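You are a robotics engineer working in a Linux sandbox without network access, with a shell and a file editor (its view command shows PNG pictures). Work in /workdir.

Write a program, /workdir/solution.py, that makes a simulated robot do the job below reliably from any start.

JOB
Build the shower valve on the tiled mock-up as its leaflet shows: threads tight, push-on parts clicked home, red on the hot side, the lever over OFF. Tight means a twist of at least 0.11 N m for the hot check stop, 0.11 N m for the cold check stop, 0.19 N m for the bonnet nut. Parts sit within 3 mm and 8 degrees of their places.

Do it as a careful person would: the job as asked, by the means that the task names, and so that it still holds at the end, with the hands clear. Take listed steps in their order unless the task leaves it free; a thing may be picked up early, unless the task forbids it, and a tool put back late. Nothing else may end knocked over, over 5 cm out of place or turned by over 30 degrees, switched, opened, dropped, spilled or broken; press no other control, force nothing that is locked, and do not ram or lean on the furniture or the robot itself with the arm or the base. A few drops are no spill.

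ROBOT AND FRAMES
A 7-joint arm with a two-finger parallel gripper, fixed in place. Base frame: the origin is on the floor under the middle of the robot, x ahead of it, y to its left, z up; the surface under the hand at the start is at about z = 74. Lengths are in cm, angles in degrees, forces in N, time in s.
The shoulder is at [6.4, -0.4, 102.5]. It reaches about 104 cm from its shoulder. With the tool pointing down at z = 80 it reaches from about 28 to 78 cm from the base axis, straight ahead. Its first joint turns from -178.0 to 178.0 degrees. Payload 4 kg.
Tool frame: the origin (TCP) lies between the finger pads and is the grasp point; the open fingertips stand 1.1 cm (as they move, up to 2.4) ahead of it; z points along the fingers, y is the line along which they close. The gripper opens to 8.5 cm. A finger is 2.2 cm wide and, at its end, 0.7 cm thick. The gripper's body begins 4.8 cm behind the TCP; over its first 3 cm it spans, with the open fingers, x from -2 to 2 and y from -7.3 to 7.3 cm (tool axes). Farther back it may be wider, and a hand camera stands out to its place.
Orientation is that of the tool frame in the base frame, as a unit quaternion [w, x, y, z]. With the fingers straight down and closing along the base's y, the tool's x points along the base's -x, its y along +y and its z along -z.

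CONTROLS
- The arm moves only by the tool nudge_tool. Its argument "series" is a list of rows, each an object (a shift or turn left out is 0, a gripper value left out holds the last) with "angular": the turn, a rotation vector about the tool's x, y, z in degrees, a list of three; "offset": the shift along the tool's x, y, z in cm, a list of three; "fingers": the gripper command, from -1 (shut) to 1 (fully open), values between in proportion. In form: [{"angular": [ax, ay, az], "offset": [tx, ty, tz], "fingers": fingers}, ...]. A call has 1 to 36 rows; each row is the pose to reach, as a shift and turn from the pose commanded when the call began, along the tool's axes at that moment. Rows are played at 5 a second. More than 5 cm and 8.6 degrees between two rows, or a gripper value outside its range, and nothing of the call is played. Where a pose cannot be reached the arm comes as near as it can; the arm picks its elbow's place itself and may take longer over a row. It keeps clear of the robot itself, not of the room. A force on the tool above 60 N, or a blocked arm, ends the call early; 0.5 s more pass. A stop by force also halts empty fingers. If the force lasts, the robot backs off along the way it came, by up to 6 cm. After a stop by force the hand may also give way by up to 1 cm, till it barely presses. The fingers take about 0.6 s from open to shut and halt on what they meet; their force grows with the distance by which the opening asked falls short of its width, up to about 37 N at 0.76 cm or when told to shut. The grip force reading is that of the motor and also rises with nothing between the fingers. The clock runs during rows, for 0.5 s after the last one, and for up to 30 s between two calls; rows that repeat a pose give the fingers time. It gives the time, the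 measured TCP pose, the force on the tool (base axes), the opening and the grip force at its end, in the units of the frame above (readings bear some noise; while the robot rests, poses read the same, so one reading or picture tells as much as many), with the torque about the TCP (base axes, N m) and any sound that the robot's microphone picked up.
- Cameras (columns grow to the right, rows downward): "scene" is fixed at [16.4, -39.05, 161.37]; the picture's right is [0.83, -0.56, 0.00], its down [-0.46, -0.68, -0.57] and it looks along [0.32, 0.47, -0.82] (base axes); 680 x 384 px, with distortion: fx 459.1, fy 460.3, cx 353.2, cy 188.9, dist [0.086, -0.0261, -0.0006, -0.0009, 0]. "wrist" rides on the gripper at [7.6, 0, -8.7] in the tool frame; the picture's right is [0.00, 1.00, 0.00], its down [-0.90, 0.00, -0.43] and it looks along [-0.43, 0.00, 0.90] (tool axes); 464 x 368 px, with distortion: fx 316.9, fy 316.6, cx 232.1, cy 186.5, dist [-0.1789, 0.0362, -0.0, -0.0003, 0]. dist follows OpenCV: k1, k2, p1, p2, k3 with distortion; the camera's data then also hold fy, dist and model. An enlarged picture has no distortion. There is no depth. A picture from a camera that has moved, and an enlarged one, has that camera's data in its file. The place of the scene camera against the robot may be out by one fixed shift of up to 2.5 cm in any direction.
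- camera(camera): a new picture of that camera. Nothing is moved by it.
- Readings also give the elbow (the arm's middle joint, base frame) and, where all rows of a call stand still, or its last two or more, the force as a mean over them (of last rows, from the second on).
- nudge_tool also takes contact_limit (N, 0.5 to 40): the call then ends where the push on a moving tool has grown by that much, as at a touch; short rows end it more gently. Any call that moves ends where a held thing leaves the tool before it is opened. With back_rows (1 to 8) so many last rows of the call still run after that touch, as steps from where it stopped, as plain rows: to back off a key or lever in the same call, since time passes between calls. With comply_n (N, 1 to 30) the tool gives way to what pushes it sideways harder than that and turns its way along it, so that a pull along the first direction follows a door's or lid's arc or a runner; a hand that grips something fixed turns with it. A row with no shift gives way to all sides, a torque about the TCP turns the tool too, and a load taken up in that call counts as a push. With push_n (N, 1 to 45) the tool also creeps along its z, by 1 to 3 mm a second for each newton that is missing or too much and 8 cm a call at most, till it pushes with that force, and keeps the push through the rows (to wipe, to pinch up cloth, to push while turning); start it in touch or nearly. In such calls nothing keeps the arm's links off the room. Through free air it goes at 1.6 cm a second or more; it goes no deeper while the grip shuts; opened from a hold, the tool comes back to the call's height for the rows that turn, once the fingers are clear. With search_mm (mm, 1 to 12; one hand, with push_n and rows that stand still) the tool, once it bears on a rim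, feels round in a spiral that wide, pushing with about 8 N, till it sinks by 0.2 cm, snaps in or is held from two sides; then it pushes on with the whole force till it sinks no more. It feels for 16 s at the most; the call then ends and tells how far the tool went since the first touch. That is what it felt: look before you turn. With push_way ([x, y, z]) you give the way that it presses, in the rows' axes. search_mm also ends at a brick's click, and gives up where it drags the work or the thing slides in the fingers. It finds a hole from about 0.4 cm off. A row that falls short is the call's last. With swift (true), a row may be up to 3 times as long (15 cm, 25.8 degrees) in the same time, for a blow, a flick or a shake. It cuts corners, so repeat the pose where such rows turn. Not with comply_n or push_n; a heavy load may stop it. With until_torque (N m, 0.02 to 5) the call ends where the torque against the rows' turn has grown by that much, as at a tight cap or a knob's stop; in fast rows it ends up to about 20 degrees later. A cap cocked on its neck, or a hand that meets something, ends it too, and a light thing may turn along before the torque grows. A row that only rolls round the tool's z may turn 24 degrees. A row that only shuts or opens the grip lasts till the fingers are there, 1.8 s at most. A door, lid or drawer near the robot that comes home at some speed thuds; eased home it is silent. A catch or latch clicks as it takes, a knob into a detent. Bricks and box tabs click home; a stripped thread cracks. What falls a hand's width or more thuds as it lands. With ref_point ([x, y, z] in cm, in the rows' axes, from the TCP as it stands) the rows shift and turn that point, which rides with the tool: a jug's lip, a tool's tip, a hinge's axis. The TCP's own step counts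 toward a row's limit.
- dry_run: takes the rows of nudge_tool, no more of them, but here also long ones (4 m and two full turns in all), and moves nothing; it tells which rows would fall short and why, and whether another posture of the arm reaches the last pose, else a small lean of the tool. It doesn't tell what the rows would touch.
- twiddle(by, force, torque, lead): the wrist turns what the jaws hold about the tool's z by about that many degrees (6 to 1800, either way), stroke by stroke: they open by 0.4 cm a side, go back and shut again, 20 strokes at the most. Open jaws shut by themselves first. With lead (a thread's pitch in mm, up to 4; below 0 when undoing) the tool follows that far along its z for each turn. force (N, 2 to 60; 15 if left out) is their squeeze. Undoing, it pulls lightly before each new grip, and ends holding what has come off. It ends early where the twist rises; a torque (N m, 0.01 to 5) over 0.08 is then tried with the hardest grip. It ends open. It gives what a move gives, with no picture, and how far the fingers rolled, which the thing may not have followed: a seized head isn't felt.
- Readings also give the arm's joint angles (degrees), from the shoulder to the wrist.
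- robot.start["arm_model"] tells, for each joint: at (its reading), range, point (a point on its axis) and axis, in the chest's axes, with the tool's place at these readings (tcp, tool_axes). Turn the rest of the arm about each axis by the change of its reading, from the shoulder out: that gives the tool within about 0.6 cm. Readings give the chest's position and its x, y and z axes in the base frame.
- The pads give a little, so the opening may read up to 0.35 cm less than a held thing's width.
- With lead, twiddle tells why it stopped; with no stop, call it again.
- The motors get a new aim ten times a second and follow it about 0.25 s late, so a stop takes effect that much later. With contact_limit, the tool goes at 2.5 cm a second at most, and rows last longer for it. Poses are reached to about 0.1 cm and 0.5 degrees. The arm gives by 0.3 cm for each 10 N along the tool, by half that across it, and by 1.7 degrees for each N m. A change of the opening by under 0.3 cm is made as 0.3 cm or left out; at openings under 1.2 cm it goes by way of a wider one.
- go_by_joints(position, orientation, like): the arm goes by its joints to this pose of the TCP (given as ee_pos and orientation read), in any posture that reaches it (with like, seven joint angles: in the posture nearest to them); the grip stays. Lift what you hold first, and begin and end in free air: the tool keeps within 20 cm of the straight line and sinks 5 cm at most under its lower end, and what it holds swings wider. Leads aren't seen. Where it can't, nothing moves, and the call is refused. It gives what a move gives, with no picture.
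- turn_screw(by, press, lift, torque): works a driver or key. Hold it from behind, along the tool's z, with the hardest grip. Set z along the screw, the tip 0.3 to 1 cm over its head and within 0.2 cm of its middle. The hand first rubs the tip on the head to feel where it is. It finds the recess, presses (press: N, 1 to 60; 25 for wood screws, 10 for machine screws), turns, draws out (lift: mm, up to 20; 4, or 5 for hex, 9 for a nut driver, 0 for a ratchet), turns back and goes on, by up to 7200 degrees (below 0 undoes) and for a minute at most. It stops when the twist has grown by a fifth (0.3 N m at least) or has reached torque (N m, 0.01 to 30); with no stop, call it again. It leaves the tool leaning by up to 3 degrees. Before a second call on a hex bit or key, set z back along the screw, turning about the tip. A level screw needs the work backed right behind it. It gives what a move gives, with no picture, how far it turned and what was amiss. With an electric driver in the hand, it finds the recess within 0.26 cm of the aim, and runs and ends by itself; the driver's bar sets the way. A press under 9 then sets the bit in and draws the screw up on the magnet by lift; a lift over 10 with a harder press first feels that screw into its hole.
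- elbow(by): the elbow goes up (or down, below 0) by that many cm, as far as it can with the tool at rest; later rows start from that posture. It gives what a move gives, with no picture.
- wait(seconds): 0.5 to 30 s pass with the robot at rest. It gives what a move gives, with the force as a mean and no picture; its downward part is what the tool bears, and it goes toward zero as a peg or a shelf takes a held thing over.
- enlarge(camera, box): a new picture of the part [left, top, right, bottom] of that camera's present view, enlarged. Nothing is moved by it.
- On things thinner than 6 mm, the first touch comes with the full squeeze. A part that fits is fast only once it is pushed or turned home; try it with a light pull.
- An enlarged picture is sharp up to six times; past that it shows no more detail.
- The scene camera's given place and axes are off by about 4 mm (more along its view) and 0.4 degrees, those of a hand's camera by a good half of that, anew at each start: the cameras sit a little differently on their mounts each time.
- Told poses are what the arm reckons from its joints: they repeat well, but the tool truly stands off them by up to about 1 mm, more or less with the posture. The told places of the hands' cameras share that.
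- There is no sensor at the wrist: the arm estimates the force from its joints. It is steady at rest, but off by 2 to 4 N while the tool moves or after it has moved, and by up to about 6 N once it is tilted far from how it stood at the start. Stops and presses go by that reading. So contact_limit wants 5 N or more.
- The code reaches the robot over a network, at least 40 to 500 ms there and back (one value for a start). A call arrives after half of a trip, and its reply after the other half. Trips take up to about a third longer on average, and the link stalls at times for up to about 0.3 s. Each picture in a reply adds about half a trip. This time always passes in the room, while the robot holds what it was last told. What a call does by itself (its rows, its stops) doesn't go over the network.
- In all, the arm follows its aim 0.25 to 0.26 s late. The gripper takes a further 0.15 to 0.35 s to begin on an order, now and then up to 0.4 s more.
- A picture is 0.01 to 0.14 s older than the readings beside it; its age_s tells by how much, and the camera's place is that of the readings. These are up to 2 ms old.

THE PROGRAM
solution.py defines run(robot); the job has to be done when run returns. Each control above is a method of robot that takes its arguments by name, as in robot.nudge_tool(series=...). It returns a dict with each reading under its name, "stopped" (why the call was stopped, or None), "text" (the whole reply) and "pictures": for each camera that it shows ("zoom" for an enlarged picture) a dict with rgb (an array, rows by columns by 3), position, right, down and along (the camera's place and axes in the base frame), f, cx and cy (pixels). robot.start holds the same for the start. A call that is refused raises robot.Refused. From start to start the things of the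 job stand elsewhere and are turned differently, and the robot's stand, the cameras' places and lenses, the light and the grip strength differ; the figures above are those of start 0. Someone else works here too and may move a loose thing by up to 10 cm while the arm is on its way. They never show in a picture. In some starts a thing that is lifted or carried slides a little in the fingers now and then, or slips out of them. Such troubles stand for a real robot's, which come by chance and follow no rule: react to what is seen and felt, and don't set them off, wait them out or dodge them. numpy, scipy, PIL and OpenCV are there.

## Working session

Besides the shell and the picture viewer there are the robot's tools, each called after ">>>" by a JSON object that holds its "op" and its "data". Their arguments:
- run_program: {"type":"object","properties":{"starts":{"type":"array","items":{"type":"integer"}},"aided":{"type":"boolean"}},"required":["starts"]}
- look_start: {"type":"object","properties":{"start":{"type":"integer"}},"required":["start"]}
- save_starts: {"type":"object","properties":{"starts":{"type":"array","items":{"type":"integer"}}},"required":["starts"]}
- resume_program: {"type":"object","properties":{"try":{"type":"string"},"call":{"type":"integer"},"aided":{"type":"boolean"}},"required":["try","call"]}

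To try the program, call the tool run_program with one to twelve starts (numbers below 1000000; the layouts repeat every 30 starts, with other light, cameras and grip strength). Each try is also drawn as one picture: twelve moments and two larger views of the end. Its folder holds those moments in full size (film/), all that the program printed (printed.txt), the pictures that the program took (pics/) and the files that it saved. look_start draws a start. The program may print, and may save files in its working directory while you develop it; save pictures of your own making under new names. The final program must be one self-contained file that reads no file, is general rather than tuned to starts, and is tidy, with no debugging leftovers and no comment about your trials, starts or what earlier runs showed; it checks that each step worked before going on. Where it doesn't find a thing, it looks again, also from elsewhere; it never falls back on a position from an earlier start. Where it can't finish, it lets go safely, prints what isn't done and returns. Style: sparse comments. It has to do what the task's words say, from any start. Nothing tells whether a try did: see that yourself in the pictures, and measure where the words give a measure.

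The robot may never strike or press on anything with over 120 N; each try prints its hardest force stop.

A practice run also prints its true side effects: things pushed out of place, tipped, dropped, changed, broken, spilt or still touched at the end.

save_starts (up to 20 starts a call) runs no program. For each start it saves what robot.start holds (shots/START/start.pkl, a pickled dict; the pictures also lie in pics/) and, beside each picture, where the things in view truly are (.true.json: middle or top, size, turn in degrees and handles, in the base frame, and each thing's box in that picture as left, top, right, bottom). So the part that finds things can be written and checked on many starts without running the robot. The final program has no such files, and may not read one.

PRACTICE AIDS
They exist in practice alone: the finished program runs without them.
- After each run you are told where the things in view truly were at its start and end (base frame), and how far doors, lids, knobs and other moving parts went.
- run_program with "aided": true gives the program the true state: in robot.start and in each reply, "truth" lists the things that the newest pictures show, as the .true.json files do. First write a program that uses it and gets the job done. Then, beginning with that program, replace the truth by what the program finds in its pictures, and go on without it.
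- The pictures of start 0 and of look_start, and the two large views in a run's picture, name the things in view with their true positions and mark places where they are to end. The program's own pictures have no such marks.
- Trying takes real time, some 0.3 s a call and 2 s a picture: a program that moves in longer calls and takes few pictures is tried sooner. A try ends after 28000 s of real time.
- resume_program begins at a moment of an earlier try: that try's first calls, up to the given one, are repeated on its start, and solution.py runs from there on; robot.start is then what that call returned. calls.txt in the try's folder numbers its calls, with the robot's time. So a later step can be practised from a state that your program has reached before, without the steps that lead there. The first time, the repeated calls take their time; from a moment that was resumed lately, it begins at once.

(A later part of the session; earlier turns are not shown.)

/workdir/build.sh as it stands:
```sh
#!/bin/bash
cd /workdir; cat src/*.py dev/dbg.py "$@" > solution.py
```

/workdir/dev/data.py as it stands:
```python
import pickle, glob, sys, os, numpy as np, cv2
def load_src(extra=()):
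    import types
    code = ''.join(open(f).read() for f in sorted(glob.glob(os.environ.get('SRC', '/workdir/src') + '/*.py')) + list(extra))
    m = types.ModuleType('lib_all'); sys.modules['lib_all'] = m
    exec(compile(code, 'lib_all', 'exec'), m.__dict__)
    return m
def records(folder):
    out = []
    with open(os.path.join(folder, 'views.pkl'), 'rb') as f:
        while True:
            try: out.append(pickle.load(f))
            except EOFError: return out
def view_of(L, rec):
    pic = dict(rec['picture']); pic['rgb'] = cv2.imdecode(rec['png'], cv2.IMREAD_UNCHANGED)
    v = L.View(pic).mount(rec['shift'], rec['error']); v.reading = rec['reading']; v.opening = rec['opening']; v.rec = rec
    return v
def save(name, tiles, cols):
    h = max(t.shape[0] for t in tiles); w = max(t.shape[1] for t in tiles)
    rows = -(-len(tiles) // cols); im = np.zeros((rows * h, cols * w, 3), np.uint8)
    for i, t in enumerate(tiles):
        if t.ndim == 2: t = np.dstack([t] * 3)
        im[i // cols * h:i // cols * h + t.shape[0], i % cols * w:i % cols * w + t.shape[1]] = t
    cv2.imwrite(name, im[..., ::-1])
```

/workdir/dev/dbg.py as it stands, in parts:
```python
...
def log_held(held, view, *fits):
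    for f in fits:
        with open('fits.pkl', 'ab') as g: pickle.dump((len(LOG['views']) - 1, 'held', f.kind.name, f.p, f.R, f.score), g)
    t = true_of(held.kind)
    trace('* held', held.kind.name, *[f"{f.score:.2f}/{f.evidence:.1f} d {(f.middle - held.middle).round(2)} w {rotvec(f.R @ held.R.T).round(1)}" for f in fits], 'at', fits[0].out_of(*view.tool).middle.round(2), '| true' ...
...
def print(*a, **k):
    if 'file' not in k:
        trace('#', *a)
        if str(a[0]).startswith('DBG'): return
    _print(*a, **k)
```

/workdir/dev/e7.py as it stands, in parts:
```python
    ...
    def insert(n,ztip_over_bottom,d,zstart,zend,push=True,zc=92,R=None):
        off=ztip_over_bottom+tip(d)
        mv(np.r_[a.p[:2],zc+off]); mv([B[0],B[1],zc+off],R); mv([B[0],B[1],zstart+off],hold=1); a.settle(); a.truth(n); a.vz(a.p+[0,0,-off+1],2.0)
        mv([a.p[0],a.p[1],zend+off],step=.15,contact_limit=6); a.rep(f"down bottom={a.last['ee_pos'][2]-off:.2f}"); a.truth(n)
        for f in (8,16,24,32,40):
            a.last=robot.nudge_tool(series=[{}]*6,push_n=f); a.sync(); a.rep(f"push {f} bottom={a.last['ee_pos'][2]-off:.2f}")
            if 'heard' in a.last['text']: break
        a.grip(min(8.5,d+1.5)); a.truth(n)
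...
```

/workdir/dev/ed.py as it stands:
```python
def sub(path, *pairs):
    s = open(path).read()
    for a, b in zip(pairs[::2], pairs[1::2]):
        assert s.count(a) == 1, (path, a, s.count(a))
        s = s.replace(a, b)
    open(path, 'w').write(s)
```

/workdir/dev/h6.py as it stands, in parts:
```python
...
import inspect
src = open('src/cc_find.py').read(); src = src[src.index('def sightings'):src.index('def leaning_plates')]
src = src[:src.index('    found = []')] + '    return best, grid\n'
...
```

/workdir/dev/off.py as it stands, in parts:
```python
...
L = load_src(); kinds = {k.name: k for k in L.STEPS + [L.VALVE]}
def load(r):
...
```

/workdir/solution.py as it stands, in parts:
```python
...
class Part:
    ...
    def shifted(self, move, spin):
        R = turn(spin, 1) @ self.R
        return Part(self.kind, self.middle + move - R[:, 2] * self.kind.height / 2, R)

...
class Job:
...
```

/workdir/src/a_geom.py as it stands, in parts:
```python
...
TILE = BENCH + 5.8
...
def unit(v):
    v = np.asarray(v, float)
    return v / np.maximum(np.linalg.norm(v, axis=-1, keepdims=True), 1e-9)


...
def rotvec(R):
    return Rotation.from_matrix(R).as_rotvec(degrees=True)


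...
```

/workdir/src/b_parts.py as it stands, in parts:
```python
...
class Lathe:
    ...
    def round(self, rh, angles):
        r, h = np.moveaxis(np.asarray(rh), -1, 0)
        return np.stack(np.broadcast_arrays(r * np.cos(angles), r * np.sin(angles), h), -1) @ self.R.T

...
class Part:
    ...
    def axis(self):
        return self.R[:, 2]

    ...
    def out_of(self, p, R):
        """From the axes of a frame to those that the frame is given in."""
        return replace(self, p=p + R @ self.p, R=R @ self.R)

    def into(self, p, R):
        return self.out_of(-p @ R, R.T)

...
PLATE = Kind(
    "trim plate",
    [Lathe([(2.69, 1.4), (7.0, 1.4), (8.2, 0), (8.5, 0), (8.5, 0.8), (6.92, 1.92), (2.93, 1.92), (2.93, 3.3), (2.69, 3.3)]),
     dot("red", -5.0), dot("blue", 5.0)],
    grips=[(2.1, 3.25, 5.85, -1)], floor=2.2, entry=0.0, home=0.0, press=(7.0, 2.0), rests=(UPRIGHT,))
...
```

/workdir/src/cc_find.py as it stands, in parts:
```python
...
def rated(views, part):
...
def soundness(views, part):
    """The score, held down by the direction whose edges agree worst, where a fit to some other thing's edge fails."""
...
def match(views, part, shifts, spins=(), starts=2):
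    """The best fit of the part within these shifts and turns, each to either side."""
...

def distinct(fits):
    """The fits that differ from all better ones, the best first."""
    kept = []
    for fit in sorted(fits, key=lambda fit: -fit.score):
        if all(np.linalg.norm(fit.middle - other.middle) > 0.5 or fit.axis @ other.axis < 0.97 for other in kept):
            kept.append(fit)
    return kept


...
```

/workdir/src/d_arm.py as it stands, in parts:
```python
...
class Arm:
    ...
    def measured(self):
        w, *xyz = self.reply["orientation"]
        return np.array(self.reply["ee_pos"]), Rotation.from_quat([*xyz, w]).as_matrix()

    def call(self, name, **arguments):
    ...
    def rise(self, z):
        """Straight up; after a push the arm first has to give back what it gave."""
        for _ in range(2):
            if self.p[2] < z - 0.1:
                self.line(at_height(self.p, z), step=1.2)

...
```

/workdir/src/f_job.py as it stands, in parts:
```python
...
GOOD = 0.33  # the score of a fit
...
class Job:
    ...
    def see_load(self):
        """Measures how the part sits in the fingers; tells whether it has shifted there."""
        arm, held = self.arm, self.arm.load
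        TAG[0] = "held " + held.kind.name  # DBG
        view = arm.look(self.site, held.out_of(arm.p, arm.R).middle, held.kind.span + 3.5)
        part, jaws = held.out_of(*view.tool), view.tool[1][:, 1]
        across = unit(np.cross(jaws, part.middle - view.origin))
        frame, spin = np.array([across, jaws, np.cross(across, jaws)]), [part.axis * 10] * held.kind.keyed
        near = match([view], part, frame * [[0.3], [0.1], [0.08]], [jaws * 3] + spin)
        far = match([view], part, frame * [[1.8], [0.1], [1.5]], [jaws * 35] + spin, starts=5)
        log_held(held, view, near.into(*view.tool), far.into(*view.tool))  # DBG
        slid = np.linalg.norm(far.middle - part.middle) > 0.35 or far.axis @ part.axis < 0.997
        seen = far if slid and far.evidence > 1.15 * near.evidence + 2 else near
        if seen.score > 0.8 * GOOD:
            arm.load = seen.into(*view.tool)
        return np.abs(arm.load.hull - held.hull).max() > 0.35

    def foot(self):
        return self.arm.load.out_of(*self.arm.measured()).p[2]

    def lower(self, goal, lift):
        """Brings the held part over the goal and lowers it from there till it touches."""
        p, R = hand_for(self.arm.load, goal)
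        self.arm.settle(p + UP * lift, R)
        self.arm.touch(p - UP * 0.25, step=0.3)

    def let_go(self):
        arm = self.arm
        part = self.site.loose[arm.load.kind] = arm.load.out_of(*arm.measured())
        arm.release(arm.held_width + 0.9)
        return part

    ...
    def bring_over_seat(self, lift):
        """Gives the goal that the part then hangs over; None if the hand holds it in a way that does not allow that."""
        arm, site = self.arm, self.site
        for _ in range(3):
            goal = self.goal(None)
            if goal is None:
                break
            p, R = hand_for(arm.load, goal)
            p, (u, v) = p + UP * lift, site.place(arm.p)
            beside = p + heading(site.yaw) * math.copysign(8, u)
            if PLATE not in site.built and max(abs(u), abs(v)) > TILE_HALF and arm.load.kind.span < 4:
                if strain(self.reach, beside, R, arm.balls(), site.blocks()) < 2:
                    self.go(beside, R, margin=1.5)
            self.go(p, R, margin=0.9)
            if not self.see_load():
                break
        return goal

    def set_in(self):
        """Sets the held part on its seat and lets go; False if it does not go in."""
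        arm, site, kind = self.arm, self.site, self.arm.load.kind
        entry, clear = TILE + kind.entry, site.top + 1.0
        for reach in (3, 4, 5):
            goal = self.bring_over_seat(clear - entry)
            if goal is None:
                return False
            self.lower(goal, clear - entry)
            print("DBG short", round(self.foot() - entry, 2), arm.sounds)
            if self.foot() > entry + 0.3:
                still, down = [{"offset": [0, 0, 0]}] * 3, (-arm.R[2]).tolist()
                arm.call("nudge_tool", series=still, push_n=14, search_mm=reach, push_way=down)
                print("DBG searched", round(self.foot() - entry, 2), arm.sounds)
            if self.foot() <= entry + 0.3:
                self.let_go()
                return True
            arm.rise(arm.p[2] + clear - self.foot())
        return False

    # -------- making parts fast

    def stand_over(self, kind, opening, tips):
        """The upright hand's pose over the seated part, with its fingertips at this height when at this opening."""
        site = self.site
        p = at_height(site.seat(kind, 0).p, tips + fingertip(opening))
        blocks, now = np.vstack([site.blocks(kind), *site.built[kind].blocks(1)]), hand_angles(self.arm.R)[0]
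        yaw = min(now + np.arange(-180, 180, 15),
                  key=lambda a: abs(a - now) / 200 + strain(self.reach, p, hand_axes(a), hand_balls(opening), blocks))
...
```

View /workdir/pics/m.png

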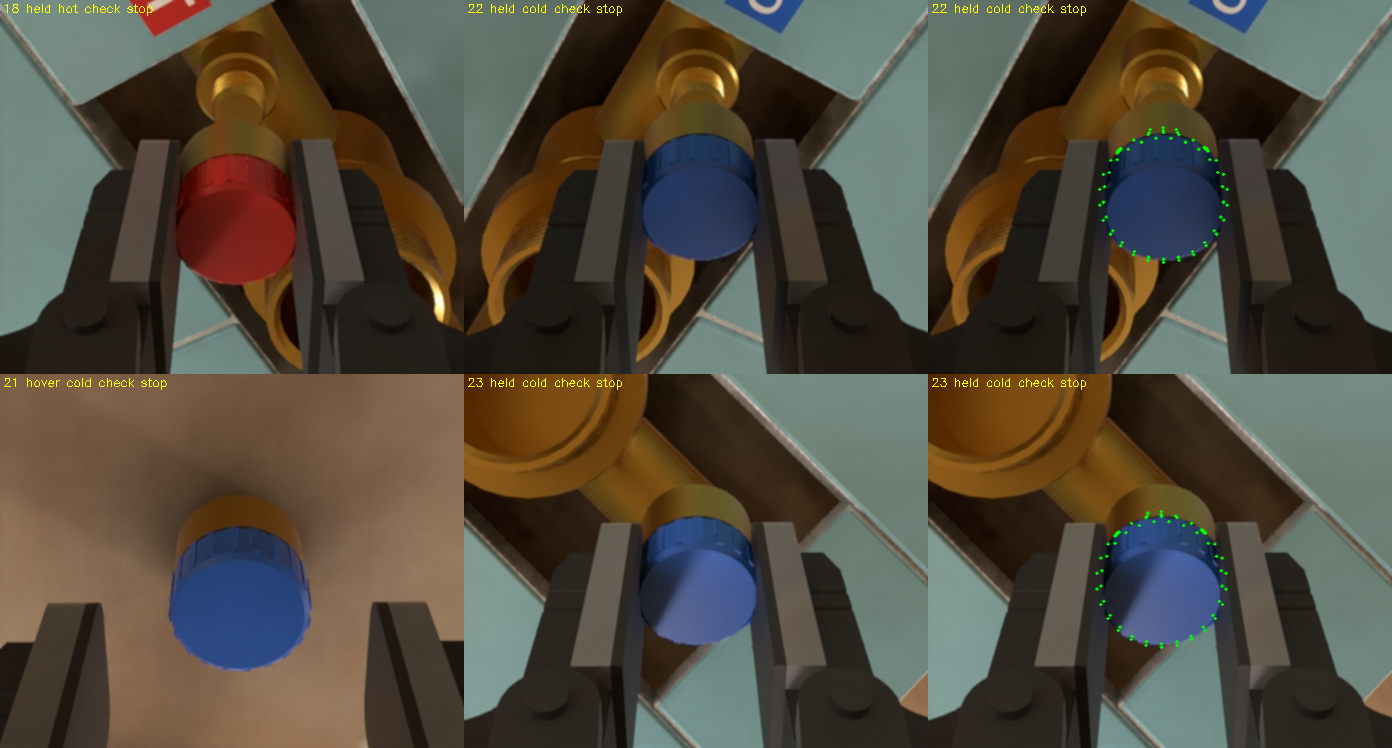

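```bash
cd /workdir; grep -h "^\* held" runs/027_start65/trace.txt | cut -c1-170; for f in runs/02[0-7]*/trace.txt; do grep -B2 "DBG searched" $f | sed "s|^|${f:5:11} |; s/ j \[[^]]*\]//; s/{'push_n.*} //; s/F \[.*the tool went//; s/stopped in row 3//" | cut -c1-190; done | grep -v -- "--" | head -40; echo; grep -h "DBG short" runs/02[2-7]*/trace.txt | awk '{print $4}' | sort -n | uniq -c | awk '{printf "%s:%s ", $2, $1}'
cat > dev/q2.py <<'E'
from off import *
views, F = load('027_start65')
for i in (18, 22, 23):
    v = views[i]; rec = views.rec[i]; n, p, R = rec['held']; part = L.Part(kinds[n], p, R).out_of(*v.tool)
    if i == 23: part = L.Part(kinds[n], *views.rec[22]['held'][1:]).out_of(*v.tool)
    jaws = v.tool[1][:, 1]; across = L.unit(np.cross(jaws, part.middle - v.origin)); frame = np.array([across, jaws, np.cross(across, jaws)])
    for name, sh, sp, st in (('near', [.3, .1, .08], 3, 2), ('slid', [1.2, .1, 1.2], 3, 4), ('far', [1.8, .1, 1.5], 35, 5)):
        f = L.match([v], part, frame * np.array(sh)[:, None], [jaws * sp], starts=st)
        print(i, name, round(f.score, 2), round(f.evidence, 1), (f.middle - part.middle) @ v.tool[1], L.rotvec(f.R @ part.R.T) @ v.tool[1], f.middle, round(L.soundness([v], f), 2))
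E
python3 dev/q2.py
```

```text
* held hot check stop 0.76/10.1 d [-0.06  0.03  0.03] w [-0.   0.8  0. ] 0.77/10.7 d [-0.1   0.04  0.09] w [-0.   0.5  0. ] at [64.86  8.44 83.04] | true ([64.9, 8.5, 83.
* held cold check stop 0.45/3.8 d [0.29 0.08 0.14] w [-0.   1.1  0. ] 0.67/8.0 d [0.09 0.03 0.15] w [  0.  -28.5  -0. ] at [65.05 -2.79 83.15] | true ([65.0, -2.6, 82.9],
* held cold check stop 0.71/8.4 d [-0.    0.01 -0.01] w [ 0.  -0.2 -0. ] 0.71/8.4 d [-0.02  0.01  0.01] w [ 0.  -0.2 -0. ] at [64.96 -2.45 83.28] | true ([65.0, -2.4, 83.
021_start2/ # DBG short 3.94 
021_start2/   663.6 nudge 3 [65.04, 2.97, 85.6] [-0.3, -0.2, 0.2]  since the first touch: [0.0, 0.0, -3.87]', ': it sank and bears again, or is held from two sides; the commanded pose is now
021_start2/ # DBG searched 0.06 
021_start2/ # DBG short 2.78 
021_start2/   938.9 nudge 3 [65.02, 3.07, 90.62] [-11.6, -13.6, 0.2]  since the first touch: [0.27, 0.11, -1.28]', ': it sank and bears again, or is held from two sides; the commanded pose i
021_start2/ # DBG searched 1.52 
021_start4/ # DBG short 4.98 
021_start4/   864.8 nudge 3 [60.11, 7.93, 84.3] [-63.2, -0.9, -0.0]  since the first touch: [-0.06, 0.01, -4.36]', ': it sank and bears again, or is held from two sides; the commanded pose i
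021_start4/ # DBG searched 0.37 
022_start11 # DBG short 1.23 
022_start11   1308.0 nudge 3 [59.73, -6.48, 88.58] [89.3, -63.1, -0.4]  since the first touch: [-0.32, -0.21, 0.03]']
022_start11 # DBG searched 1.24 
022_start11 # DBG short 1.29 
022_start11   1331.5 nudge 3 [59.98, -5.27, 88.21] [88.4, -64.0, -0.3]  since the first touch: [-0.17, 1.0, -0.41]']
022_start11 # DBG searched 0.89 
022_start11 # DBG short 1.27 
022_start11   1355.6 nudge 3 [60.04, -5.28, 88.55] [88.2, -63.8, -0.3]  since the first touch: [-0.06, 1.0, -0.05]']
022_start11 # DBG searched 1.23 
022_start11 # DBG short 1.28 
022_start11   1429.1 nudge 3 [59.88, -6.22, 88.62] [89.4, -64.1, -0.5]  since the first touch: [-0.24, -0.16, -0.01]']
022_start11 # DBG searched 1.26 
022_start11 # DBG short 1.3 
022_start11   1450.6 nudge 3 [60.14, -5.07, 86.9] [88.7, -71.1, 0.3]  since the first touch: [0.01, 0.88, -1.77]', 'heard: snap', ': it sank and bears again, or is held from two sides; the c
022_start11 # DBG searched -0.3 heard: snap
023_start18 # DBG short 2.1 
023_start18   1379.0 nudge 3 [47.88, -43.78, 88.08] [-46.1, 2.6, 2.4]  since the first touch: [-0.14, 0.05, -0.05]']
023_start18 # DBG searched 0.08 
025_start32 # DBG short 3.14 
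025_start32   1659.6 nudge 3 [64.73, 3.54, 90.2] [-39.7, 25.8, 1.0]  since the first touch: [0.2, 0.1, -0.03]']
025_start32 # DBG searched 3.12 
025_start32 # DBG short 3.09 
025_start32   1691.2 nudge 3 [64.59, 3.15, 90.21] [-40.2, 25.0, 1.0]  since the first touch: [0.07, -0.26, -0.06]']
025_start32 # DBG searched 3.06 
025_start32 # DBG short 2.98 
025_start32   1719.8 nudge 3 [65.3, 3.48, 90.1] [-39.4, 24.7, 1.3]  since the first touch: [0.58, 0.14, -0.06]']
025_start32 # DBG searched 2.92 
025_start32 # DBG short 2.04 
025_start32   1923.7 nudge 3 [65.04, 3.08, 88.23] [3.9, 0.8, -3.5]  since the first touch: [0.04, 0.04, -1.89]', ': it sank and bears again, or is held from two sides; the commanded pose is 
025_start32 # DBG searched 0.12 
025_start36 # DBG short 4.57 

-0.19:1 -0.17:1 -0.13:1 -0.12:1 -0.1:2 -0.09:5 -0.08:3 -0.07:7 -0.06:10 -0.05:14 -0.04:20 -0.03:12 -0.02:25 -0.01:25 -0.0:13 0.0:19 0.01:26 0.02:32 0.03:29 0.04:15 0.05:20 0.06:19 0.07:15 0.08:8 0.09:1 0.1:4 0.11:4 0.12:3 0.13:4 0.15:1 0.16:1 0.17:1 0.18:1 0.23:1 0.29:1 0.51:1 0.8:1 1.11:1 1.23:1 1.27:1 1.28:1 1.29:1 1.3:1 2.04:1 2.1:1 2.98:1 3.05:1 3.09:1 3.14:1 4.57:1 4.68:1 7.13:1 18 near 0.76 10.1 [-0.06  0.03  0.03] [-0.    0.83  0.  ] [64.86  8.44 83.04] 0.72
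18 slid 0.77 10.5 [-0.1   0.04  0.1 ] [-0.    0.92  0.  ] [64.84  8.4  82.97] 0.74
18 far 0.77 10.7 [-0.1   0.04  0.09] [-0.    0.49  0.  ] [64.84  8.4  82.98] 0.74
22 near 0.45 3.8 [0.29 0.08 0.14] [-0.    1.07  0.  ] [65.05 -2.79 83.15] 0.4
22 slid 0.61 7.6 [0.03 0.03 0.52] [-0.    0.36  0.  ] [64.96 -2.53 82.77] 0.58
22 far 0.67 8.0 [0.09 0.03 0.15] [  0.   -28.49  -0.  ] [64.99 -2.58 83.14] 0.65
23 near 0.56 6.7 [ 0.26 -0.    0.18] [ 0.   -0.33 -0.  ] [65.05 -2.3  83.34] 0.48
23 slid 0.63 7.8 [0.05 0.02 0.48] [ 0.   -0.65 -0.  ] [65.04 -2.35 82.97] 0.57
23 far 0.65 8.3 [0.07 0.02 0.48] [-0.    0.81  0.  ] [65.05 -2.33 82.99] 0.62
```

```bash
cd /workdir; cat > dev/q3.py <<'E'
from off import *
import glob, os
out = []
for path in sorted(glob.glob('runs/02[1-7]*'))[int(sys.argv[1])::2]:
    r = os.path.basename(path)
    try: views, F = load(r)
    except Exception as e: continue
    for i, rec in enumerate(views.rec):
        if not (rec['tag'] or '').startswith('held') or not rec['held']: continue
        n, p, R = rec['held']; t = [t for t in rec['truth'] or [] if t['name'].endswith(n)]
        if not t: continue
        v = views[i]; part = L.Part(kinds[n], p, R).out_of(*v.tool)
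        jaws = v.tool[1][:, 1]; across = L.unit(np.cross(jaws, part.middle - v.origin)); frame = np.array([across, jaws, np.cross(across, jaws)])
        spin = [part.axis * 10] * part.kind.keyed; row = dict(run=r, i=i, n=n, true=t[0], R=v.tool[1], fits=[])
        for f in [L.rated([v], part)] + [L.match([v], part, frame * np.array(sh)[:, None], [jaws * sp] + spin, starts=st) for sh, sp, st in (([.3, .1, .08], 3, 2), ([1.2, .1, 1.2], 3, 4), ([1.8, .1, 1.5], 35, 5))]:
            c = f.middle + (f.R[:, 0] * 3.23 if n == 'lever' else 0)
            row['fits'].append(dict(s=f.score, e=f.evidence, d=(f.middle - part.middle) @ v.tool[1], w=L.rotvec(f.R @ part.R.T) @ v.tool[1], err=c - t[0]['centre'], tilt=np.degrees(np.arccos(np.clip(f.axis[2], -1, 1))) - t[0]['tilt']))
        out.append(row)
pickle.dump(out, open(f'dev/x_held{sys.argv[1]}.pkl', 'wb')); print(len(out))
E
(OMP_NUM_THREADS=1 python3 dev/q3.py 0 & OMP_NUM_THREADS=1 python3 dev/q3.py 1; wait) 2>&1 | tail -4
```

```text
Shell command timed out.
Tool interaction exceeded 880.0 seconds.
```

```bash

```

```text
(no output)
```

```bash
cd /workdir; pgrep -af q3.py; free -m | head -2; ls -la dev/x_held* 2>/dev/null; cat dev/tr.py | head -30; du -sh runs/027_start62/views.pkl; ls -d runs/02[1-7]* | wc -l
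```

```text
               total        used        free      shared  buff/cache   available
Mem:            3984         288        3792          13          54        3696
from data import *
NAMES = {'hot check stop': 'HOT_STOP', 'cold check stop': 'COLD_STOP', 'mixer cartridge': 'CARTRIDGE', 'bonnet nut': 'NUT', 'scald limit ring': 'RING', 'chrome sleeve': 'SLEEVE', 'shower trim plate': 'PLATE', 'handle spline': 'SPLINE', 'shower lever': 'LEVER', 'index cap': 'CAP'}
def true_part(L, th):
    k = getattr(L, NAMES[th['name']]); c = np.array(th['centre'], float)
    rest = (90, 0) if th['tilt'] > 45 else (0, 0); yaw = th['yaw']
    if k is L.LEVER: yaw -= 90; c = c - 3.25 * L.heading(yaw)
    if k is L.PLATE: yaw -= 90
    return k.resting(rest, c, yaw, 74.0)
def draw(L, v, part, scale=1, im=None, col=(0,255,0)):
    if im is None: im = cv2.resize(v.rgb.astype(np.uint8), None, fx=scale, fy=scale, interpolation=cv2.INTER_CUBIC)
    e, t, pp, pa = part.seen_from(v.origin)
    for x, y in (v.project(e) + .5) * scale - .5: cv2.circle(im, (int(round(x*4)), int(round(y*4))), 4, col, -1, cv2.LINE_AA, 2)
    return im
def load_run(L, r):
    recs = records(r); mid, yaw, shift, error = pickle.load(open(r + '/mock.pkl', 'rb'))[:4]
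    views = []
    for x in recs:
        x['shift'], x['error'] = shift, error
        v = view_of(L, x); v.mockup = np.array([L.block(mid, yaw, 11, 11, 0, L.TILE)]); v.tag = x['tag'] or ''; views.append(v)
    cal = [v for v in views if v.tag == 'calib'][0]
    pts = mid + np.array([[a, b, 0] for a in (-7, 7) for b in (-7, -3, 3, 7)]) @ L.turn(L.UP, yaw).T
    tile = np.median(L.sample(cal.log, cal.project(pts)), 0)
    truth = {}
    for v in views:
        v.tile = tile
        for t in v.rec['truth'] or []:
            if t['name'] in NAMES: truth[t['name']] = true_part(L, t)
    return views, truth, mid, yaw
13M	runs/027_start62/views.pkl
49
```

```bash
cd /workdir; python3 - <<'E'
s=open('dev/q3.py').read()
s=s.replace("sorted(glob.glob('runs/02[1-7]*'))[int(sys.argv[1])::2]","sorted(glob.glob('runs/02[1-7]*'), reverse=True)[int(sys.argv[1])::2]")
s=s.replace("        out.append(row)\n","        out.append(row)\n    pickle.dump(out, open(f'dev/x_held{sys.argv[1]}.pkl', 'wb')); print(r, len(out), flush=True); del views; import gc; gc.collect()\n")
open('dev/q3.py','w').write(s)
E
for k in 0 1; do OMP_NUM_THREADS=1 OPENBLAS_NUM_THREADS=1 nohup nice python3 dev/q3.py $k > /tmp/q3_$k.txt 2>&1 & done; sleep 150; cat /tmp/q3_*.txt; free -m | head -2
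```

```text
027_start74 10
027_start72 21
027_start69 31
027_start65 34
027_start63 44
025_start42 58
025_start37 69
025_start34 83
025_start31 92
024_start46 106
024_start41 118
024_start33 127
027_start73 10
027_start71 22
027_start66 32
027_start64 42
027_start62 55
025_start45 69
025_start38 81
025_start36 98
025_start32 120
               total        used        free      shared  buff/cache   available
Mem:            3984        1830        1344          13        1036        2154
```

```bash
cd /workdir; sleep 60; pgrep -af q3.py; tail -n1 /tmp/q3_0.txt /tmp/q3_1.txt; cat > dev/q4.py <<'E'
import pickle, numpy as np
np.set_printoptions(precision=2, suppress=True, linewidth=200)
rows = sum((pickle.load(open(f'dev/x_held{k}.pkl', 'rb')) for k in (0, 1)), [])
print(len(rows))
for r in rows:
    z, n, s, f = r['fits']
    bad = lambda x: np.linalg.norm(x['err'][:2]) > .2 or abs(x['err'][2]) > .25 or abs(x['tilt']) > 4
    if np.linalg.norm(n['d']) > .24 or s['e'] > 1.1 * n['e'] + 1 or f['e'] > 1.1 * max(n['e'], s['e']) + 1:
        print(r['run'][1:3] + '_' + r['run'][9:], r['i'], r['n'][-6:], ' | '.join(f"{x['s']:.2f}/{x['e']:.1f} d{np.linalg.norm(x['d']):.2f} w{x['w'][1]:.0f} E{np.linalg.norm(x['err'][:2]):.2f},{x['err'][2]:.1f},{x['tilt']:.0f}{'*' if bad(x) else ''}" for x in (n, s, f)))
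E
timeout 60 python3 dev/q4.py
```

```text
==> /tmp/q3_0.txt <==
240

==> /tmp/q3_1.txt <==
288
528
27_72 49  plate 0.26/5.9 d0.14 w-4 E0.04,0.2,-5* | 0.58/49.1 d0.44 w-7 E0.11,-0.2,-2 | 0.62/54.2 d0.33 w-9 E0.07,-0.1,-0
27_65 22 k stop 0.45/3.8 d0.34 w1 E0.19,0.3,-0* | 0.61/7.6 d0.53 w0 E0.08,-0.1,-1 | 0.67/8.0 d0.18 w-28 E0.02,0.2,28*
25_42 151 lever 0.47/11.7 d0.05 w-1 E0.05,-0.1,1 | 0.52/14.2 d0.49 w3 E0.37,-0.6,-3* | 0.51/14.0 d0.85 w3 E0.48,-0.8,-3*
25_42 159 lever 0.36/5.0 d0.07 w2 E0.35,0.1,0* | 0.46/8.8 d0.32 w1 E0.54,0.1,-1* | 0.47/9.0 d0.42 w1 E0.78,0.0,-0*
25_34 48 tridge 0.37/4.2 d0.06 w2 E0.03,0.1,-1 | 0.37/4.0 d0.96 w5 E0.35,1.0,2* | 0.44/5.8 d1.58 w7 E0.53,1.6,3*
25_34 496 lever 0.27/1.5 d0.10 w1 E0.20,-0.1,-1* | 0.39/4.9 d1.08 w1 E0.59,-0.3,-1* | 0.46/7.1 d0.79 w11 E0.22,-0.7,9*
25_34 497 lever 0.31/2.8 d0.09 w1 E0.33,-1.1,13* | 0.36/4.2 d0.64 w1 E1.05,0.4,13* | 0.41/5.4 d0.33 w-11 E0.29,-0.6,1*
25_34 498 lever 0.29/2.0 d0.05 w2 E1.07,-0.3,0* | 0.32/2.9 d0.57 w3 E1.36,-0.3,1* | 0.39/5.1 d0.23 w10 E0.66,-0.7,9*
25_31 56 tridge 0.34/5.9 d0.31 w1 E0.60,0.9,-4* | 0.65/22.6 d1.54 w3 E0.38,-0.3,-2* | 0.65/21.2 d1.16 w5 E0.11,-0.0,-0
24_46 127 lever 0.37/6.7 d0.11 w3 E0.35,0.5,-9* | 0.49/11.4 d1.20 w-2 E0.42,-1.0,-4* | 0.48/11.6 d0.96 w-4 E0.30,-0.2,-2*
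24_41 88 tridge 0.32/3.0 d0.11 w2 E0.98,1.9,-1* | 0.37/4.5 d0.42 w3 E1.13,2.3,0* | 0.40/5.2 d0.70 w4 E1.21,2.6,1*
24_41 89 tridge 0.05/-5.2 d0.33 w0 E1.05,2.0,-27* | 0.09/-4.0 d0.52 w1 E0.85,1.7,-27* | 0.13/-2.3 d1.69 w8 E0.75,0.7,-21*
24_41 90 tridge 0.23/0.3 d0.26 w-3 E0.62,2.3,-22* | 0.28/1.5 d1.18 w-1 E1.55,2.6,-24* | 0.28/2.0 d1.29 w-7 E1.18,3.4,-18*
24_41 91 tridge 0.19/-1.0 d0.04 w1 E1.06,2.7,-34* | 0.22/0.1 d0.59 w2 E0.96,2.1,-33* | 0.20/-0.6 d0.41 w-15 E1.37,2.4,-21*
24_41 132 et nut 0.26/0.6 d0.25 w2 E0.62,-0.4,-13* | 0.25/0.4 d0.58 w2 E0.77,-0.9,-13* | 0.24/0.3 d0.51 w0 E0.77,-0.8,-13*
24_33 41 k stop 0.65/7.8 d0.25 w1 E0.10,0.1,-2 | 0.73/9.0 d0.39 w1 E0.19,-0.1,-2 | 0.72/8.8 d0.38 w1 E0.19,-0.0,-1
22_12 105  plate 0.59/48.3 d0.03 w0 E0.09,-0.0,-0 | 0.59/47.7 d0.03 w0 E0.09,-0.0,-0 | 0.67/57.1 d0.03 w1 E0.07,-0.0,0
21_4 56  plate 0.02/-27.4 d0.25 w-1 E0.58,0.1,-34* | 0.04/-25.0 d1.39 w3 E2.11,-0.0,-32* | 0.22/-0.1 d0.80 w36 E0.01,-0.0,1
21_4 57  plate 0.15/-9.9 d0.28 w-2 E0.06,0.5,1* | 0.29/10.2 d0.77 w2 E0.06,-0.0,1 | 0.30/11.3 d0.77 w2 E0.06,-0.0,1
21_4 80 lever 0.11/-3.1 d0.14 w3 E0.91,-0.7,2* | 0.22/-0.1 d0.82 w1 E0.70,0.0,1* | 0.29/2.5 d1.12 w11 E1.68,-0.6,10*
21_2 62 lever 0.26/2.3 d0.26 w-1 E0.13,0.6,-9* | 0.44/11.4 d0.69 w3 E0.39,0.1,-7* | 0.46/12.0 d1.68 w13 E1.50,0.7,3*
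21_2 63 lever 0.32/5.0 d0.08 w3 E1.44,0.7,-5* | 0.36/6.8 d1.08 w1 E0.66,0.2,-8* | 0.39/8.3 d1.10 w-0 E0.63,0.3,-8*
21_2 65 lever 0.38/7.7 d0.12 w7 E0.47,0.4,-3* | 0.47/12.4 d0.89 w6 E0.16,-0.1,-4 | 0.49/13.3 d0.91 w8 E0.16,-0.2,-2
27_71 58 lever 0.34/4.5 d0.06 w-4 E0.53,-0.6,-19* | 0.39/6.9 d1.01 w-3 E1.49,-1.2,-20* | 0.43/7.9 d0.50 w-10 E0.67,-0.5,-13*
27_71 59 lever 0.42/7.6 d0.01 w-1 E0.38,-0.6,-12* | 0.42/7.9 d0.04 w-2 E0.27,-0.5,-12* | 0.49/11.7 d0.37 w-14 E0.58,0.1,1*
27_64 56 lever 0.48/12.4 d0.31 w-1 E0.27,0.4,-1* | 0.52/14.5 d0.48 w-1 E0.07,0.1,-1 | 0.52/14.3 d0.50 w-1 E0.06,0.1,-1
27_62 38 sleeve 0.39/8.9 d0.35 w-1 E0.18,0.4,-0* | 0.86/33.6 d0.67 w-0 E0.05,-0.0,-0 | 0.85/33.5 d0.67 w-0 E0.04,-0.0,-1
27_62 52 lever 0.45/9.4 d0.08 w1 E0.24,0.4,-1* | 0.62/16.1 d0.45 w3 E0.03,-0.1,1 | 0.61/16.1 d0.45 w2 E0.03,-0.0,-0
27_62 53 lever 0.60/15.5 d0.04 w1 E0.20,-0.1,-1* | 0.61/15.7 d0.06 w2 E0.22,-0.2,1* | 0.64/20.7 d0.25 w7 E0.33,-0.3,6*
25_36 190 sleeve 0.44/12.3 d0.12 w1 E0.34,-0.1,-169* | 0.45/10.9 d0.22 w-0 E0.41,-0.3,-170* | 0.51/16.2 d0.21 w0 E0.40,-0.2,-170*
25_36 191 sleeve 0.53/14.5 d0.27 w-3 E0.07,-0.2,-170* | 0.62/18.5 d0.71 w-0 E0.26,0.2,-173* | 0.68/26.0 d0.73 w3 E0.37,0.0,-170*
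25_36 193 sleeve 0.61/21.4 d0.30 w-1 E0.10,0.2,-177* | 0.61/22.1 d0.37 w-1 E0.07,-0.1,-176* | 0.61/21.7 d0.44 w-2 E0.06,0.4,-175*
25_36 194 sleeve 0.21/-0.6 d0.07 w-1 E1.13,1.8,-180* | 0.34/7.0 d1.03 w-1 E0.64,0.9,-179* | 0.49/15.2 d1.83 w0 E0.04,0.3,-180*
25_32 140 lever 0.27/2.3 d0.14 w-6 E4.18,1.9,-130* | 0.40/8.1 d0.99 w-4 E3.66,2.4,-132* | 0.51/13.5 d0.82 w-25 E3.62,3.4,-110*
25_32 151 lever 0.48/12.3 d0.05 w-0 E0.10,-0.0,1 | 0.53/14.8 d0.88 w3 E0.58,-0.8,-3* | 0.53/15.1 d0.74 w4 E0.52,-0.7,-4*
25_32 152 lever 0.46/11.4 d0.02 w-0 E0.20,0.0,1 | 0.53/14.9 d0.73 w3 E0.62,-0.6,-2* | 0.53/14.6 d0.63 w4 E0.58,-0.5,-3*
24_30 213 lever 0.38/6.9 d0.20 w-4 E0.18,-0.1,3 | 0.43/9.0 d0.36 w-5 E0.18,-0.2,4* | 0.37/6.9 d0.16 w1 E0.33,-0.1,-2*
23_18 105  plate 0.55/41.2 d0.03 w1 E0.10,-0.0,1 | 0.65/53.6 d0.02 w0 E0.09,-0.0,1 | 0.58/45.3 d0.11 w4 E0.18,-0.1,4*
23_18 114 lever 0.18/-1.7 d0.20 w6 E1.14,1.9,-20* | 0.24/1.1 d1.16 w-4 E0.99,1.3,-23* | 0.41/8.1 d0.93 w24 E0.28,0.1,-2*
22_15 75 et nut 0.75/21.2 d0.07 w1 E0.18,0.0,-1 | 0.82/24.3 d0.19 w1 E0.25,-0.1,-1* | 0.82/24.3 d0.19 w1 E0.25,-0.1,-1*
22_15 149 lever 0.12/-3.6 d0.29 w-2 E0.59,2.0,2* | 0.35/3.8 d1.44 w1 E0.84,3.6,1* | 0.44/5.8 d1.73 w15 E0.52,-0.0,15*
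22_11 160 spline 0.31/1.2 d0.04 w-1 E0.18,0.1,-0 | 0.30/1.2 d0.09 w0 E0.07,0.1,-1 | 0.39/2.6 d0.96 w-10 E0.76,-0.2,9*
22_11 168 spline 0.31/1.4 d0.08 w-0 E0.01,0.1,0 | 0.32/1.5 d0.17 w-1 E0.13,0.1,0 | 0.44/2.7 d0.71 w-10 E0.68,-0.2,10*
21_9 42  plate 0.67/60.3 d0.38 w0 E0.02,0.1,0 | 0.74/70.2 d0.44 w1 E0.04,0.0,0 | 0.75/70.7 d0.44 w1 E0.04,0.0,0
21_3 44  plate 0.59/51.2 d0.27 w0 E0.08,0.0,0 | 0.62/54.5 d0.32 w0 E0.11,-0.0,0 | 0.62/54.8 d0.31 w0 E0.11,-0.0,0
```

```bash
cd /workdir; cat > /tmp/e.py <<'E'
import sys; sys.path.insert(0,'dev')
from ed import sub
s=open('src/f_job.py').read()
a=s.index('        near = match([view], part, frame * [[0.3]'); b=s.index('        return np.abs(arm.load.hull - held.hull)')
s=s[:a]+'''        still = match([view], part, frame * [[0.3], [0.1], [0.08]], [jaws * 3] + spin)
        slid = match([view], part, frame * [[1.2], [0.1], [1.2]], [jaws * 3] + spin, starts=4)
        turned = match([view], part, frame * [[1.8], [0.1], [1.5]], [jaws * 35] + spin, starts=5)
        log_held(held, view, still.into(*view.tool), slid.into(*view.tool), turned.into(*view.tool))  # DBG
        seen = slid if beats(slid, still) or np.linalg.norm(still.middle - part.middle) > 0.25 else still
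        seen = turned if beats(turned, seen) else seen
        if seen.score > 0.8 * GOOD or seen.evidence > still.evidence + 10:
            arm.load = seen.into(*view.tool)
'''+s[b:]
a=s.index('    def set_in(self):'); b=s.index('    # -------- making parts fast')
s=s[:a]+'''    def set_in(self):
        """Sets the held part on its seat and lets go; False, with the part still held, if it does not go in."""
        arm, site, kind = self.arm, self.site, self.arm.load.kind
        entry, clear = TILE + kind.entry, site.top + 1.0
        goal = self.bring_over_seat(clear - entry)
        if goal is None:
            return False
        self.lower(goal, clear - entry)
        print("DBG short", (self.foot() - goal.p).round(2), arm.sounds)
        if self.foot()[2] > entry + 0.3:
            still, down = [{"offset": [0, 0, 0]}] * 3, (-arm.R[2]).tolist()
            arm.call("nudge_tool", series=still, push_n=14, search_mm=4, push_way=down)
            print("DBG searched", (self.foot() - goal.p).round(2), arm.sounds)
        off = self.foot() - goal.p
        if off[2] < 0.3 and np.linalg.norm(off[:2]) < 0.4 or "snap" in arm.sounds:
            self.let_go()
            return True
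        arm.rise(arm.p[2] + clear - self.foot()[2])
        return False

'''+s[b:]
open('src/f_job.py','w').write(s)
sub('src/f_job.py','return self.arm.load.out_of(*self.arm.measured()).p[2]','return self.arm.load.out_of(*self.arm.measured()).p',
'''        """Gives the goal that the part then hangs over; None if the hand holds it in a way that does not allow that."""
        arm, site = self.arm, self.site
''','''        """Gives the goal that the part then hangs over; None if it has to be taken anew for that."""
        arm, site, held = self.arm, self.site, self.arm.load
''',
'''TILE_HALF and arm.load.kind.span < 4:''','''TILE_HALF and held.kind.span < 4:''',
'''            if not self.see_load():
                break
        return goal
''','''            if not self.see_load():
                break
            if arm.load.axis @ held.axis < 0.994 and held.kind is not PLATE:
                return None
        return goal
''')
sub('src/cc_find.py','''def distinct(fits):''','''def beats(fit, plainer):
    return fit.evidence > plainer.evidence + 0.15 * abs(plainer.evidence) + 2


def distinct(fits):''')
E
python3 /tmp/e.py; grep -n "foot()" src/*.py; grep -h -A3 "DBG short" runs/027*/trace.txt | grep -c snap; grep -h "DBG short" runs/02[2-7]*/trace.txt | grep snap | sort | uniq -c | head; grep -A14 "held lever" runs/027_start71/trace.txt | sed 's/ j \[[^]]*\]//; s/the commanded pose now.*//' | grep "^[#*]" | cut -c1-200; grep "^#" runs/027_start71/trace.txt | sed -n '/== lever/,/== index/p' | cut -c1-120
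```

```text
src/f_job.py:331:        print("DBG short", (self.foot() - goal.p).round(2), arm.sounds)
src/f_job.py:332:        if self.foot()[2] > entry + 0.3:
src/f_job.py:335:            print("DBG searched", (self.foot() - goal.p).round(2), arm.sounds)
src/f_job.py:336:        off = self.foot() - goal.p
src/f_job.py:340:        arm.rise(arm.p[2] + clear - self.foot()[2])
0
* held lever 0.34/4.5 d [-0.04  0.   -0.04] w [-2.5 -3.7 -5.6] 0.43/7.9 d [-0.39  0.05  0.31] w [-4.5 -9.9 -9.7] at [60.03 -7.05 90.17] | true ([57.0, -7.9, 91.0], -78.0, 23)
* held lever 0.42/7.6 d [ 0.01  0.   -0.01] w [-0.6 -1.3 -2.2] 0.49/11.7 d [ 0.3  -0.02 -0.23] w [  2.1 -13.6   7.6] at [60.05 -7.1  90.09] | true ([57.1, -7.5, 90.7], -87.0, 13)
* held lever 0.53/13.1 d [ 0.01  0.01 -0.01] w [ -0.3  -0.3 -11.9] 0.54/13.3 d [ 0.  0. -0.] w [ -0.2  -0.1 -11.7] at [60.05 -7.11 90.06] | true ([56.9, -7.7, 90.0], -79.0, 1)
# DBG short 3.05 
# DBG searched 0.18 
* twist lever 0.66/26.9 at [59.89 -7.01 86.75] tip 0 yaw 179 | true ([56.7, -6.9, 86.7], -91.0, 3)
# DBG == lever 926.6
# DBG soundness 0.51
# DBG short 3.05 
# DBG searched 0.18 
# DBG touch 5.29
# DBG push 15 [60.03, -7.07, 91.02] [1.0, -0.1, 14.7] 
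# DBG push 25 [60.0, -7.07, 90.98] [-0.2, -0.6, 24.3] 
# DBG push 35 [60.03, -7.09, 90.95] [-2.0, -0.6, 34.2] 
# DBG push 45 [59.99, -7.09, 90.91] [-1.6, -1.5, 43.6] heard: snap
# DBG foot 5.11
# DBG == index cap 1014.7
```

```bash
cd /workdir; cat > dev/slide.py <<'E'

# practice only: spoils the belief about the first hold of each part, as a slide in the fingers would
SLID = {"done": set(), "rng": None}
_pick = Job.pick
def pick(self, part):
    rest = _pick(self, part); arm, k = self.arm, part.kind
    if k not in SLID["done"]:
        SLID["done"].add(k)
        rng = SLID["rng"] = SLID["rng"] or np.random.default_rng(int(abs(self.robot.start["ee_pos"][0] * 1000 + self.robot.start["ee_pos"][1] * 7919)) + 3)
        move = arm.R[2] * rng.uniform(0.3, 0.8) + np.array([rng.uniform(-.15, .15), 0, 0]); spin = rng.choice([0, 0, 1, -1]) * rng.uniform(8, 20)
        arm.load = arm.load.shifted(move, np.array([0, spin, 0]))
        print("DBG spoiled", k.name, (-move).round(2), round(-spin))
    return rest
Job.pick = pick
E
./build.sh dev/slide.py; python3 -m py_compile solution.py
```

```text
(no output)
```

>>> {"op": "run_program", "data": {"starts": [60,75,76,77,78,95], "aided": true}}

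```text
start 60: the program ran to its end; ended at 1277 s after 579 calls; force stops 0; side effects: none; picture: runs/028_start60/film.png
truly, at the start (base frame, cm): scald limit ring middle [65.2, -5.6, 74.8], turned 154.0 degrees; chrome sleeve middle [36.8, -20.5, 76.5], turned 81.0 degrees; shower trim plate middle [42.2, 24.6, 75.6], turned 90.0 degrees; hot check stop middle [35.2, -13.2, 75.0], turned 112.0 degrees; cold check stop middle [44.5, 4.1, 75.0], turned -56.0 degrees; mixer cartridge middle [64.1, -17.9, 75.7], turned -116.0 degrees; bonnet nut middle [56.7, -8.6, 75.3], turned 31.0 degrees; handle spline middle [59.8, -26.3, 74.9], turned 137.0 degrees; shower lever middle [71.3, 30.3, 75.8], turned 8.0 degrees; index cap middle [78.6, -19.4, 74.7], turned 144.0 degrees; shower valve leaflet middle [88.9, 8.0, 87.3], turned -90.0 degrees
truly, at the end (base frame, cm): chrome sleeve middle [60.0, 7.9, 82.1], turned 161.0 degrees; shower trim plate middle [60.0, 7.9, 81.4], turned -90.0 degrees; shower lever middle [56.8, 7.9, 86.6], turned -89.0 degrees; index cap middle [60.0, 8.0, 88.6], turned 169.0 degrees
The valve is built.

start 75: the program ran to its end; ended at 1314 s after 579 calls; force stops 0; side effects: none; picture: runs/028_start75/film.png
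truly, at the start (base frame, cm): chrome sleeve middle [48.2, -3.6, 76.5], turned -25.0 degrees; shower trim plate middle [62.4, 28.5, 75.6], turned 53.0 degrees; hot check stop middle [74.9, -29.4, 75.0], turned 25.0 degrees; cold check stop middle [66.9, -35.2, 75.0], turned 164.0 degrees; mixer cartridge middle [61.2, -16.7, 75.7], turned -33.0 degrees; bonnet nut middle [35.3, -16.5, 75.3], turned -173.0 degrees; handle spline middle [72.4, -15.1, 74.9], turned -144.0 degrees; shower lever middle [84.2, 27.8, 75.8], turned 152.0 degrees; index cap middle [50.4, -11.2, 74.7], turned -149.0 degrees; blue pex stub middle [36.7, -69.8, 88.8], turned -175.0 degrees
truly, at the end (base frame, cm): chrome sleeve middle [65.0, 3.0, 82.1], turned 68.0 degrees; shower trim plate middle [65.0, 3.0, 81.4], turned -90.0 degrees; shower lever middle [61.8, 2.9, 86.6], turned -89.0 degrees; index cap middle [65.0, 3.0, 88.6], turned -149.0 degrees
The valve is built.

start 76: the program ran to its end; ended at 1529 s after 582 calls; force stops 0; side effects: none; picture: runs/028_start76/film.png
truly, at the start (base frame, cm): scald limit ring middle [74.7, 7.1, 74.8], turned -5.0 degrees; chrome sleeve middle [74.1, 30.0, 76.5], turned 78.0 degrees; shower trim plate middle [46.6, 55.7, 75.6], turned -94.0 degrees; hot check stop middle [44.8, 26.2, 75.0], turned -56.0 degrees; cold check stop middle [54.7, 14.3, 75.0], turned -10.0 degrees; mixer cartridge middle [70.2, -10.3, 75.7], turned -25.0 degrees; bonnet nut middle [35.1, 9.5, 75.3], turned 122.0 degrees; handle spline middle [62.1, 9.1, 74.9], turned 73.0 degrees; shower lever middle [63.8, 51.8, 75.8], turned 132.0 degrees; index cap middle [55.9, -0.1, 74.7], turned 29.0 degrees
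truly, at the end (base frame, cm): chrome sleeve middle [60.0, 28.0, 82.1], turned 108.0 degrees; shower trim plate middle [60.0, 28.0, 81.4], turned -90.0 degrees; shower lever middle [56.8, 27.9, 86.6], turned -89.0 degrees; index cap middle [60.0, 28.0, 88.6], turned 30.0 degrees
mixer cartridge: it is not where it was
The valve is built.

start 77: the program ran to its end; ended at 1356 s after 550 calls; force stops 0; side effects: none; picture: runs/028_start77/film.png
truly, at the start (base frame, cm): scald limit ring middle [79.5, -36.1, 74.8], turned 117.0 degrees; chrome sleeve middle [66.8, -26.5, 76.5], turned 95.0 degrees; shower trim plate middle [39.4, 19.4, 75.6], turned -91.0 degrees; hot check stop middle [64.8, -9.2, 75.0], turned -144.0 degrees; cold check stop middle [45.9, -16.8, 75.0], turned 81.0 degrees; mixer cartridge middle [52.4, -28.1, 75.7], turned -80.0 degrees; bonnet nut middle [41.1, 0.0, 75.3], turned 142.0 degrees; handle spline middle [59.2, -22.2, 74.9], turned -119.0 degrees; shower lever middle [61.0, 27.2, 75.8], turned 166.0 degrees; index cap middle [65.8, -14.9, 74.7], turned 6.0 degrees; air fill nipple middle [52.0, 49.2, 77.4], turned -90.0 degrees; hammer arrestor middle [59.0, 49.2, 78.9], turned -90.0 degrees; blue riser pipe middle [52.0, 55.8, 77.6], turned -90.0 degrees; red riser pipe middle [59.0, 55.8, 77.6], turned -90.0 degrees; test gauge middle [66.0, 49.2, 78.6], turned -90.0 degrees
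truly, at the end (base frame, cm): chrome sleeve middle [60.0, 3.0, 82.1], turned 160.0 degrees; shower trim plate middle [60.0, 3.0, 81.4], turned -90.0 degrees; shower lever middle [56.8, 3.0, 86.6], turned -90.0 degrees; index cap middle [60.0, 3.0, 88.6], turned 15.0 degrees
cold check stop: it is not where it was
The valve is built.

start 78: the program ran to its end; ended at 1436 s after 649 calls; force stops 0; side effects: none; picture: runs/028_start78/film.png
truly, at the start (base frame, cm): scald limit ring middle [23.7, -57.9, 74.8], turned 108.0 degrees; chrome sleeve middle [31.0, -61.8, 76.5], turned 174.0 degrees; shower trim plate middle [55.0, -11.9, 75.6], turned -100.0 degrees; hot check stop middle [25.2, -49.1, 75.0], turned 63.0 degrees; cold check stop middle [11.6, -53.5, 75.0], turned -15.0 degrees; mixer cartridge middle [33.2, -82.8, 75.7], turned -171.0 degrees; bonnet nut middle [36.7, -28.4, 75.3], turned 149.0 degrees; handle spline middle [28.5, -39.4, 74.9], turned 88.0 degrees; shower lever middle [84.1, -35.3, 75.8], turned 33.0 degrees; index cap middle [18.5, -62.6, 74.7], turned -93.0 degrees
truly, at the end (base frame, cm): chrome sleeve middle [48.2, -43.9, 82.1], turned 155.0 degrees; shower trim plate middle [48.2, -43.9, 81.4], turned -135.0 degrees; shower lever middle [45.8, -41.5, 86.6], turned -135.0 degrees; index cap middle [48.1, -43.8, 88.6], turned -58.0 degrees
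cold check stop: it is not where it was
The valve is built.

start 95: the program ran to its end; ended at 1516 s after 605 calls; force stops 0; side effects: none; picture: runs/028_start95/film.png
truly, at the start (base frame, cm): scald limit ring middle [52.1, -20.7, 74.8], turned -89.0 degrees; chrome sleeve middle [45.4, -11.4, 76.5], turned -36.0 degrees; shower trim plate middle [46.3, 18.8, 75.6], turned 108.0 degrees; hot check stop middle [60.2, -20.6, 75.0], turned -118.0 degrees; cold check stop middle [56.2, -38.7, 75.0], turned -16.0 degrees; mixer cartridge middle [82.1, -19.7, 75.7], turned -105.0 degrees; bonnet nut middle [71.1, -19.0, 75.3], turned -153.0 degrees; handle spline middle [83.6, -31.9, 74.9], turned -146.0 degrees; shower lever middle [72.3, 19.5, 75.8], turned -166.0 degrees; index cap middle [53.1, -33.4, 74.7], turned -99.0 degrees
truly, at the end (base frame, cm): chrome sleeve middle [65.1, 3.0, 82.1], turned 35.0 degrees; shower trim plate middle [65.2, 3.0, 81.4], turned -91.0 degrees; shower lever middle [61.7, 3.0, 86.6], turned -90.0 degrees; index cap middle [65.0, 3.0, 88.6], turned -59.0 degrees
hot check stop: it is not where it was
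chrome sleeve: the part slipped out of the fingers
trim plate: it did not go home
trim plate: it did not go home
handle spline: the part slipped out of the fingers
The valve is built.
```

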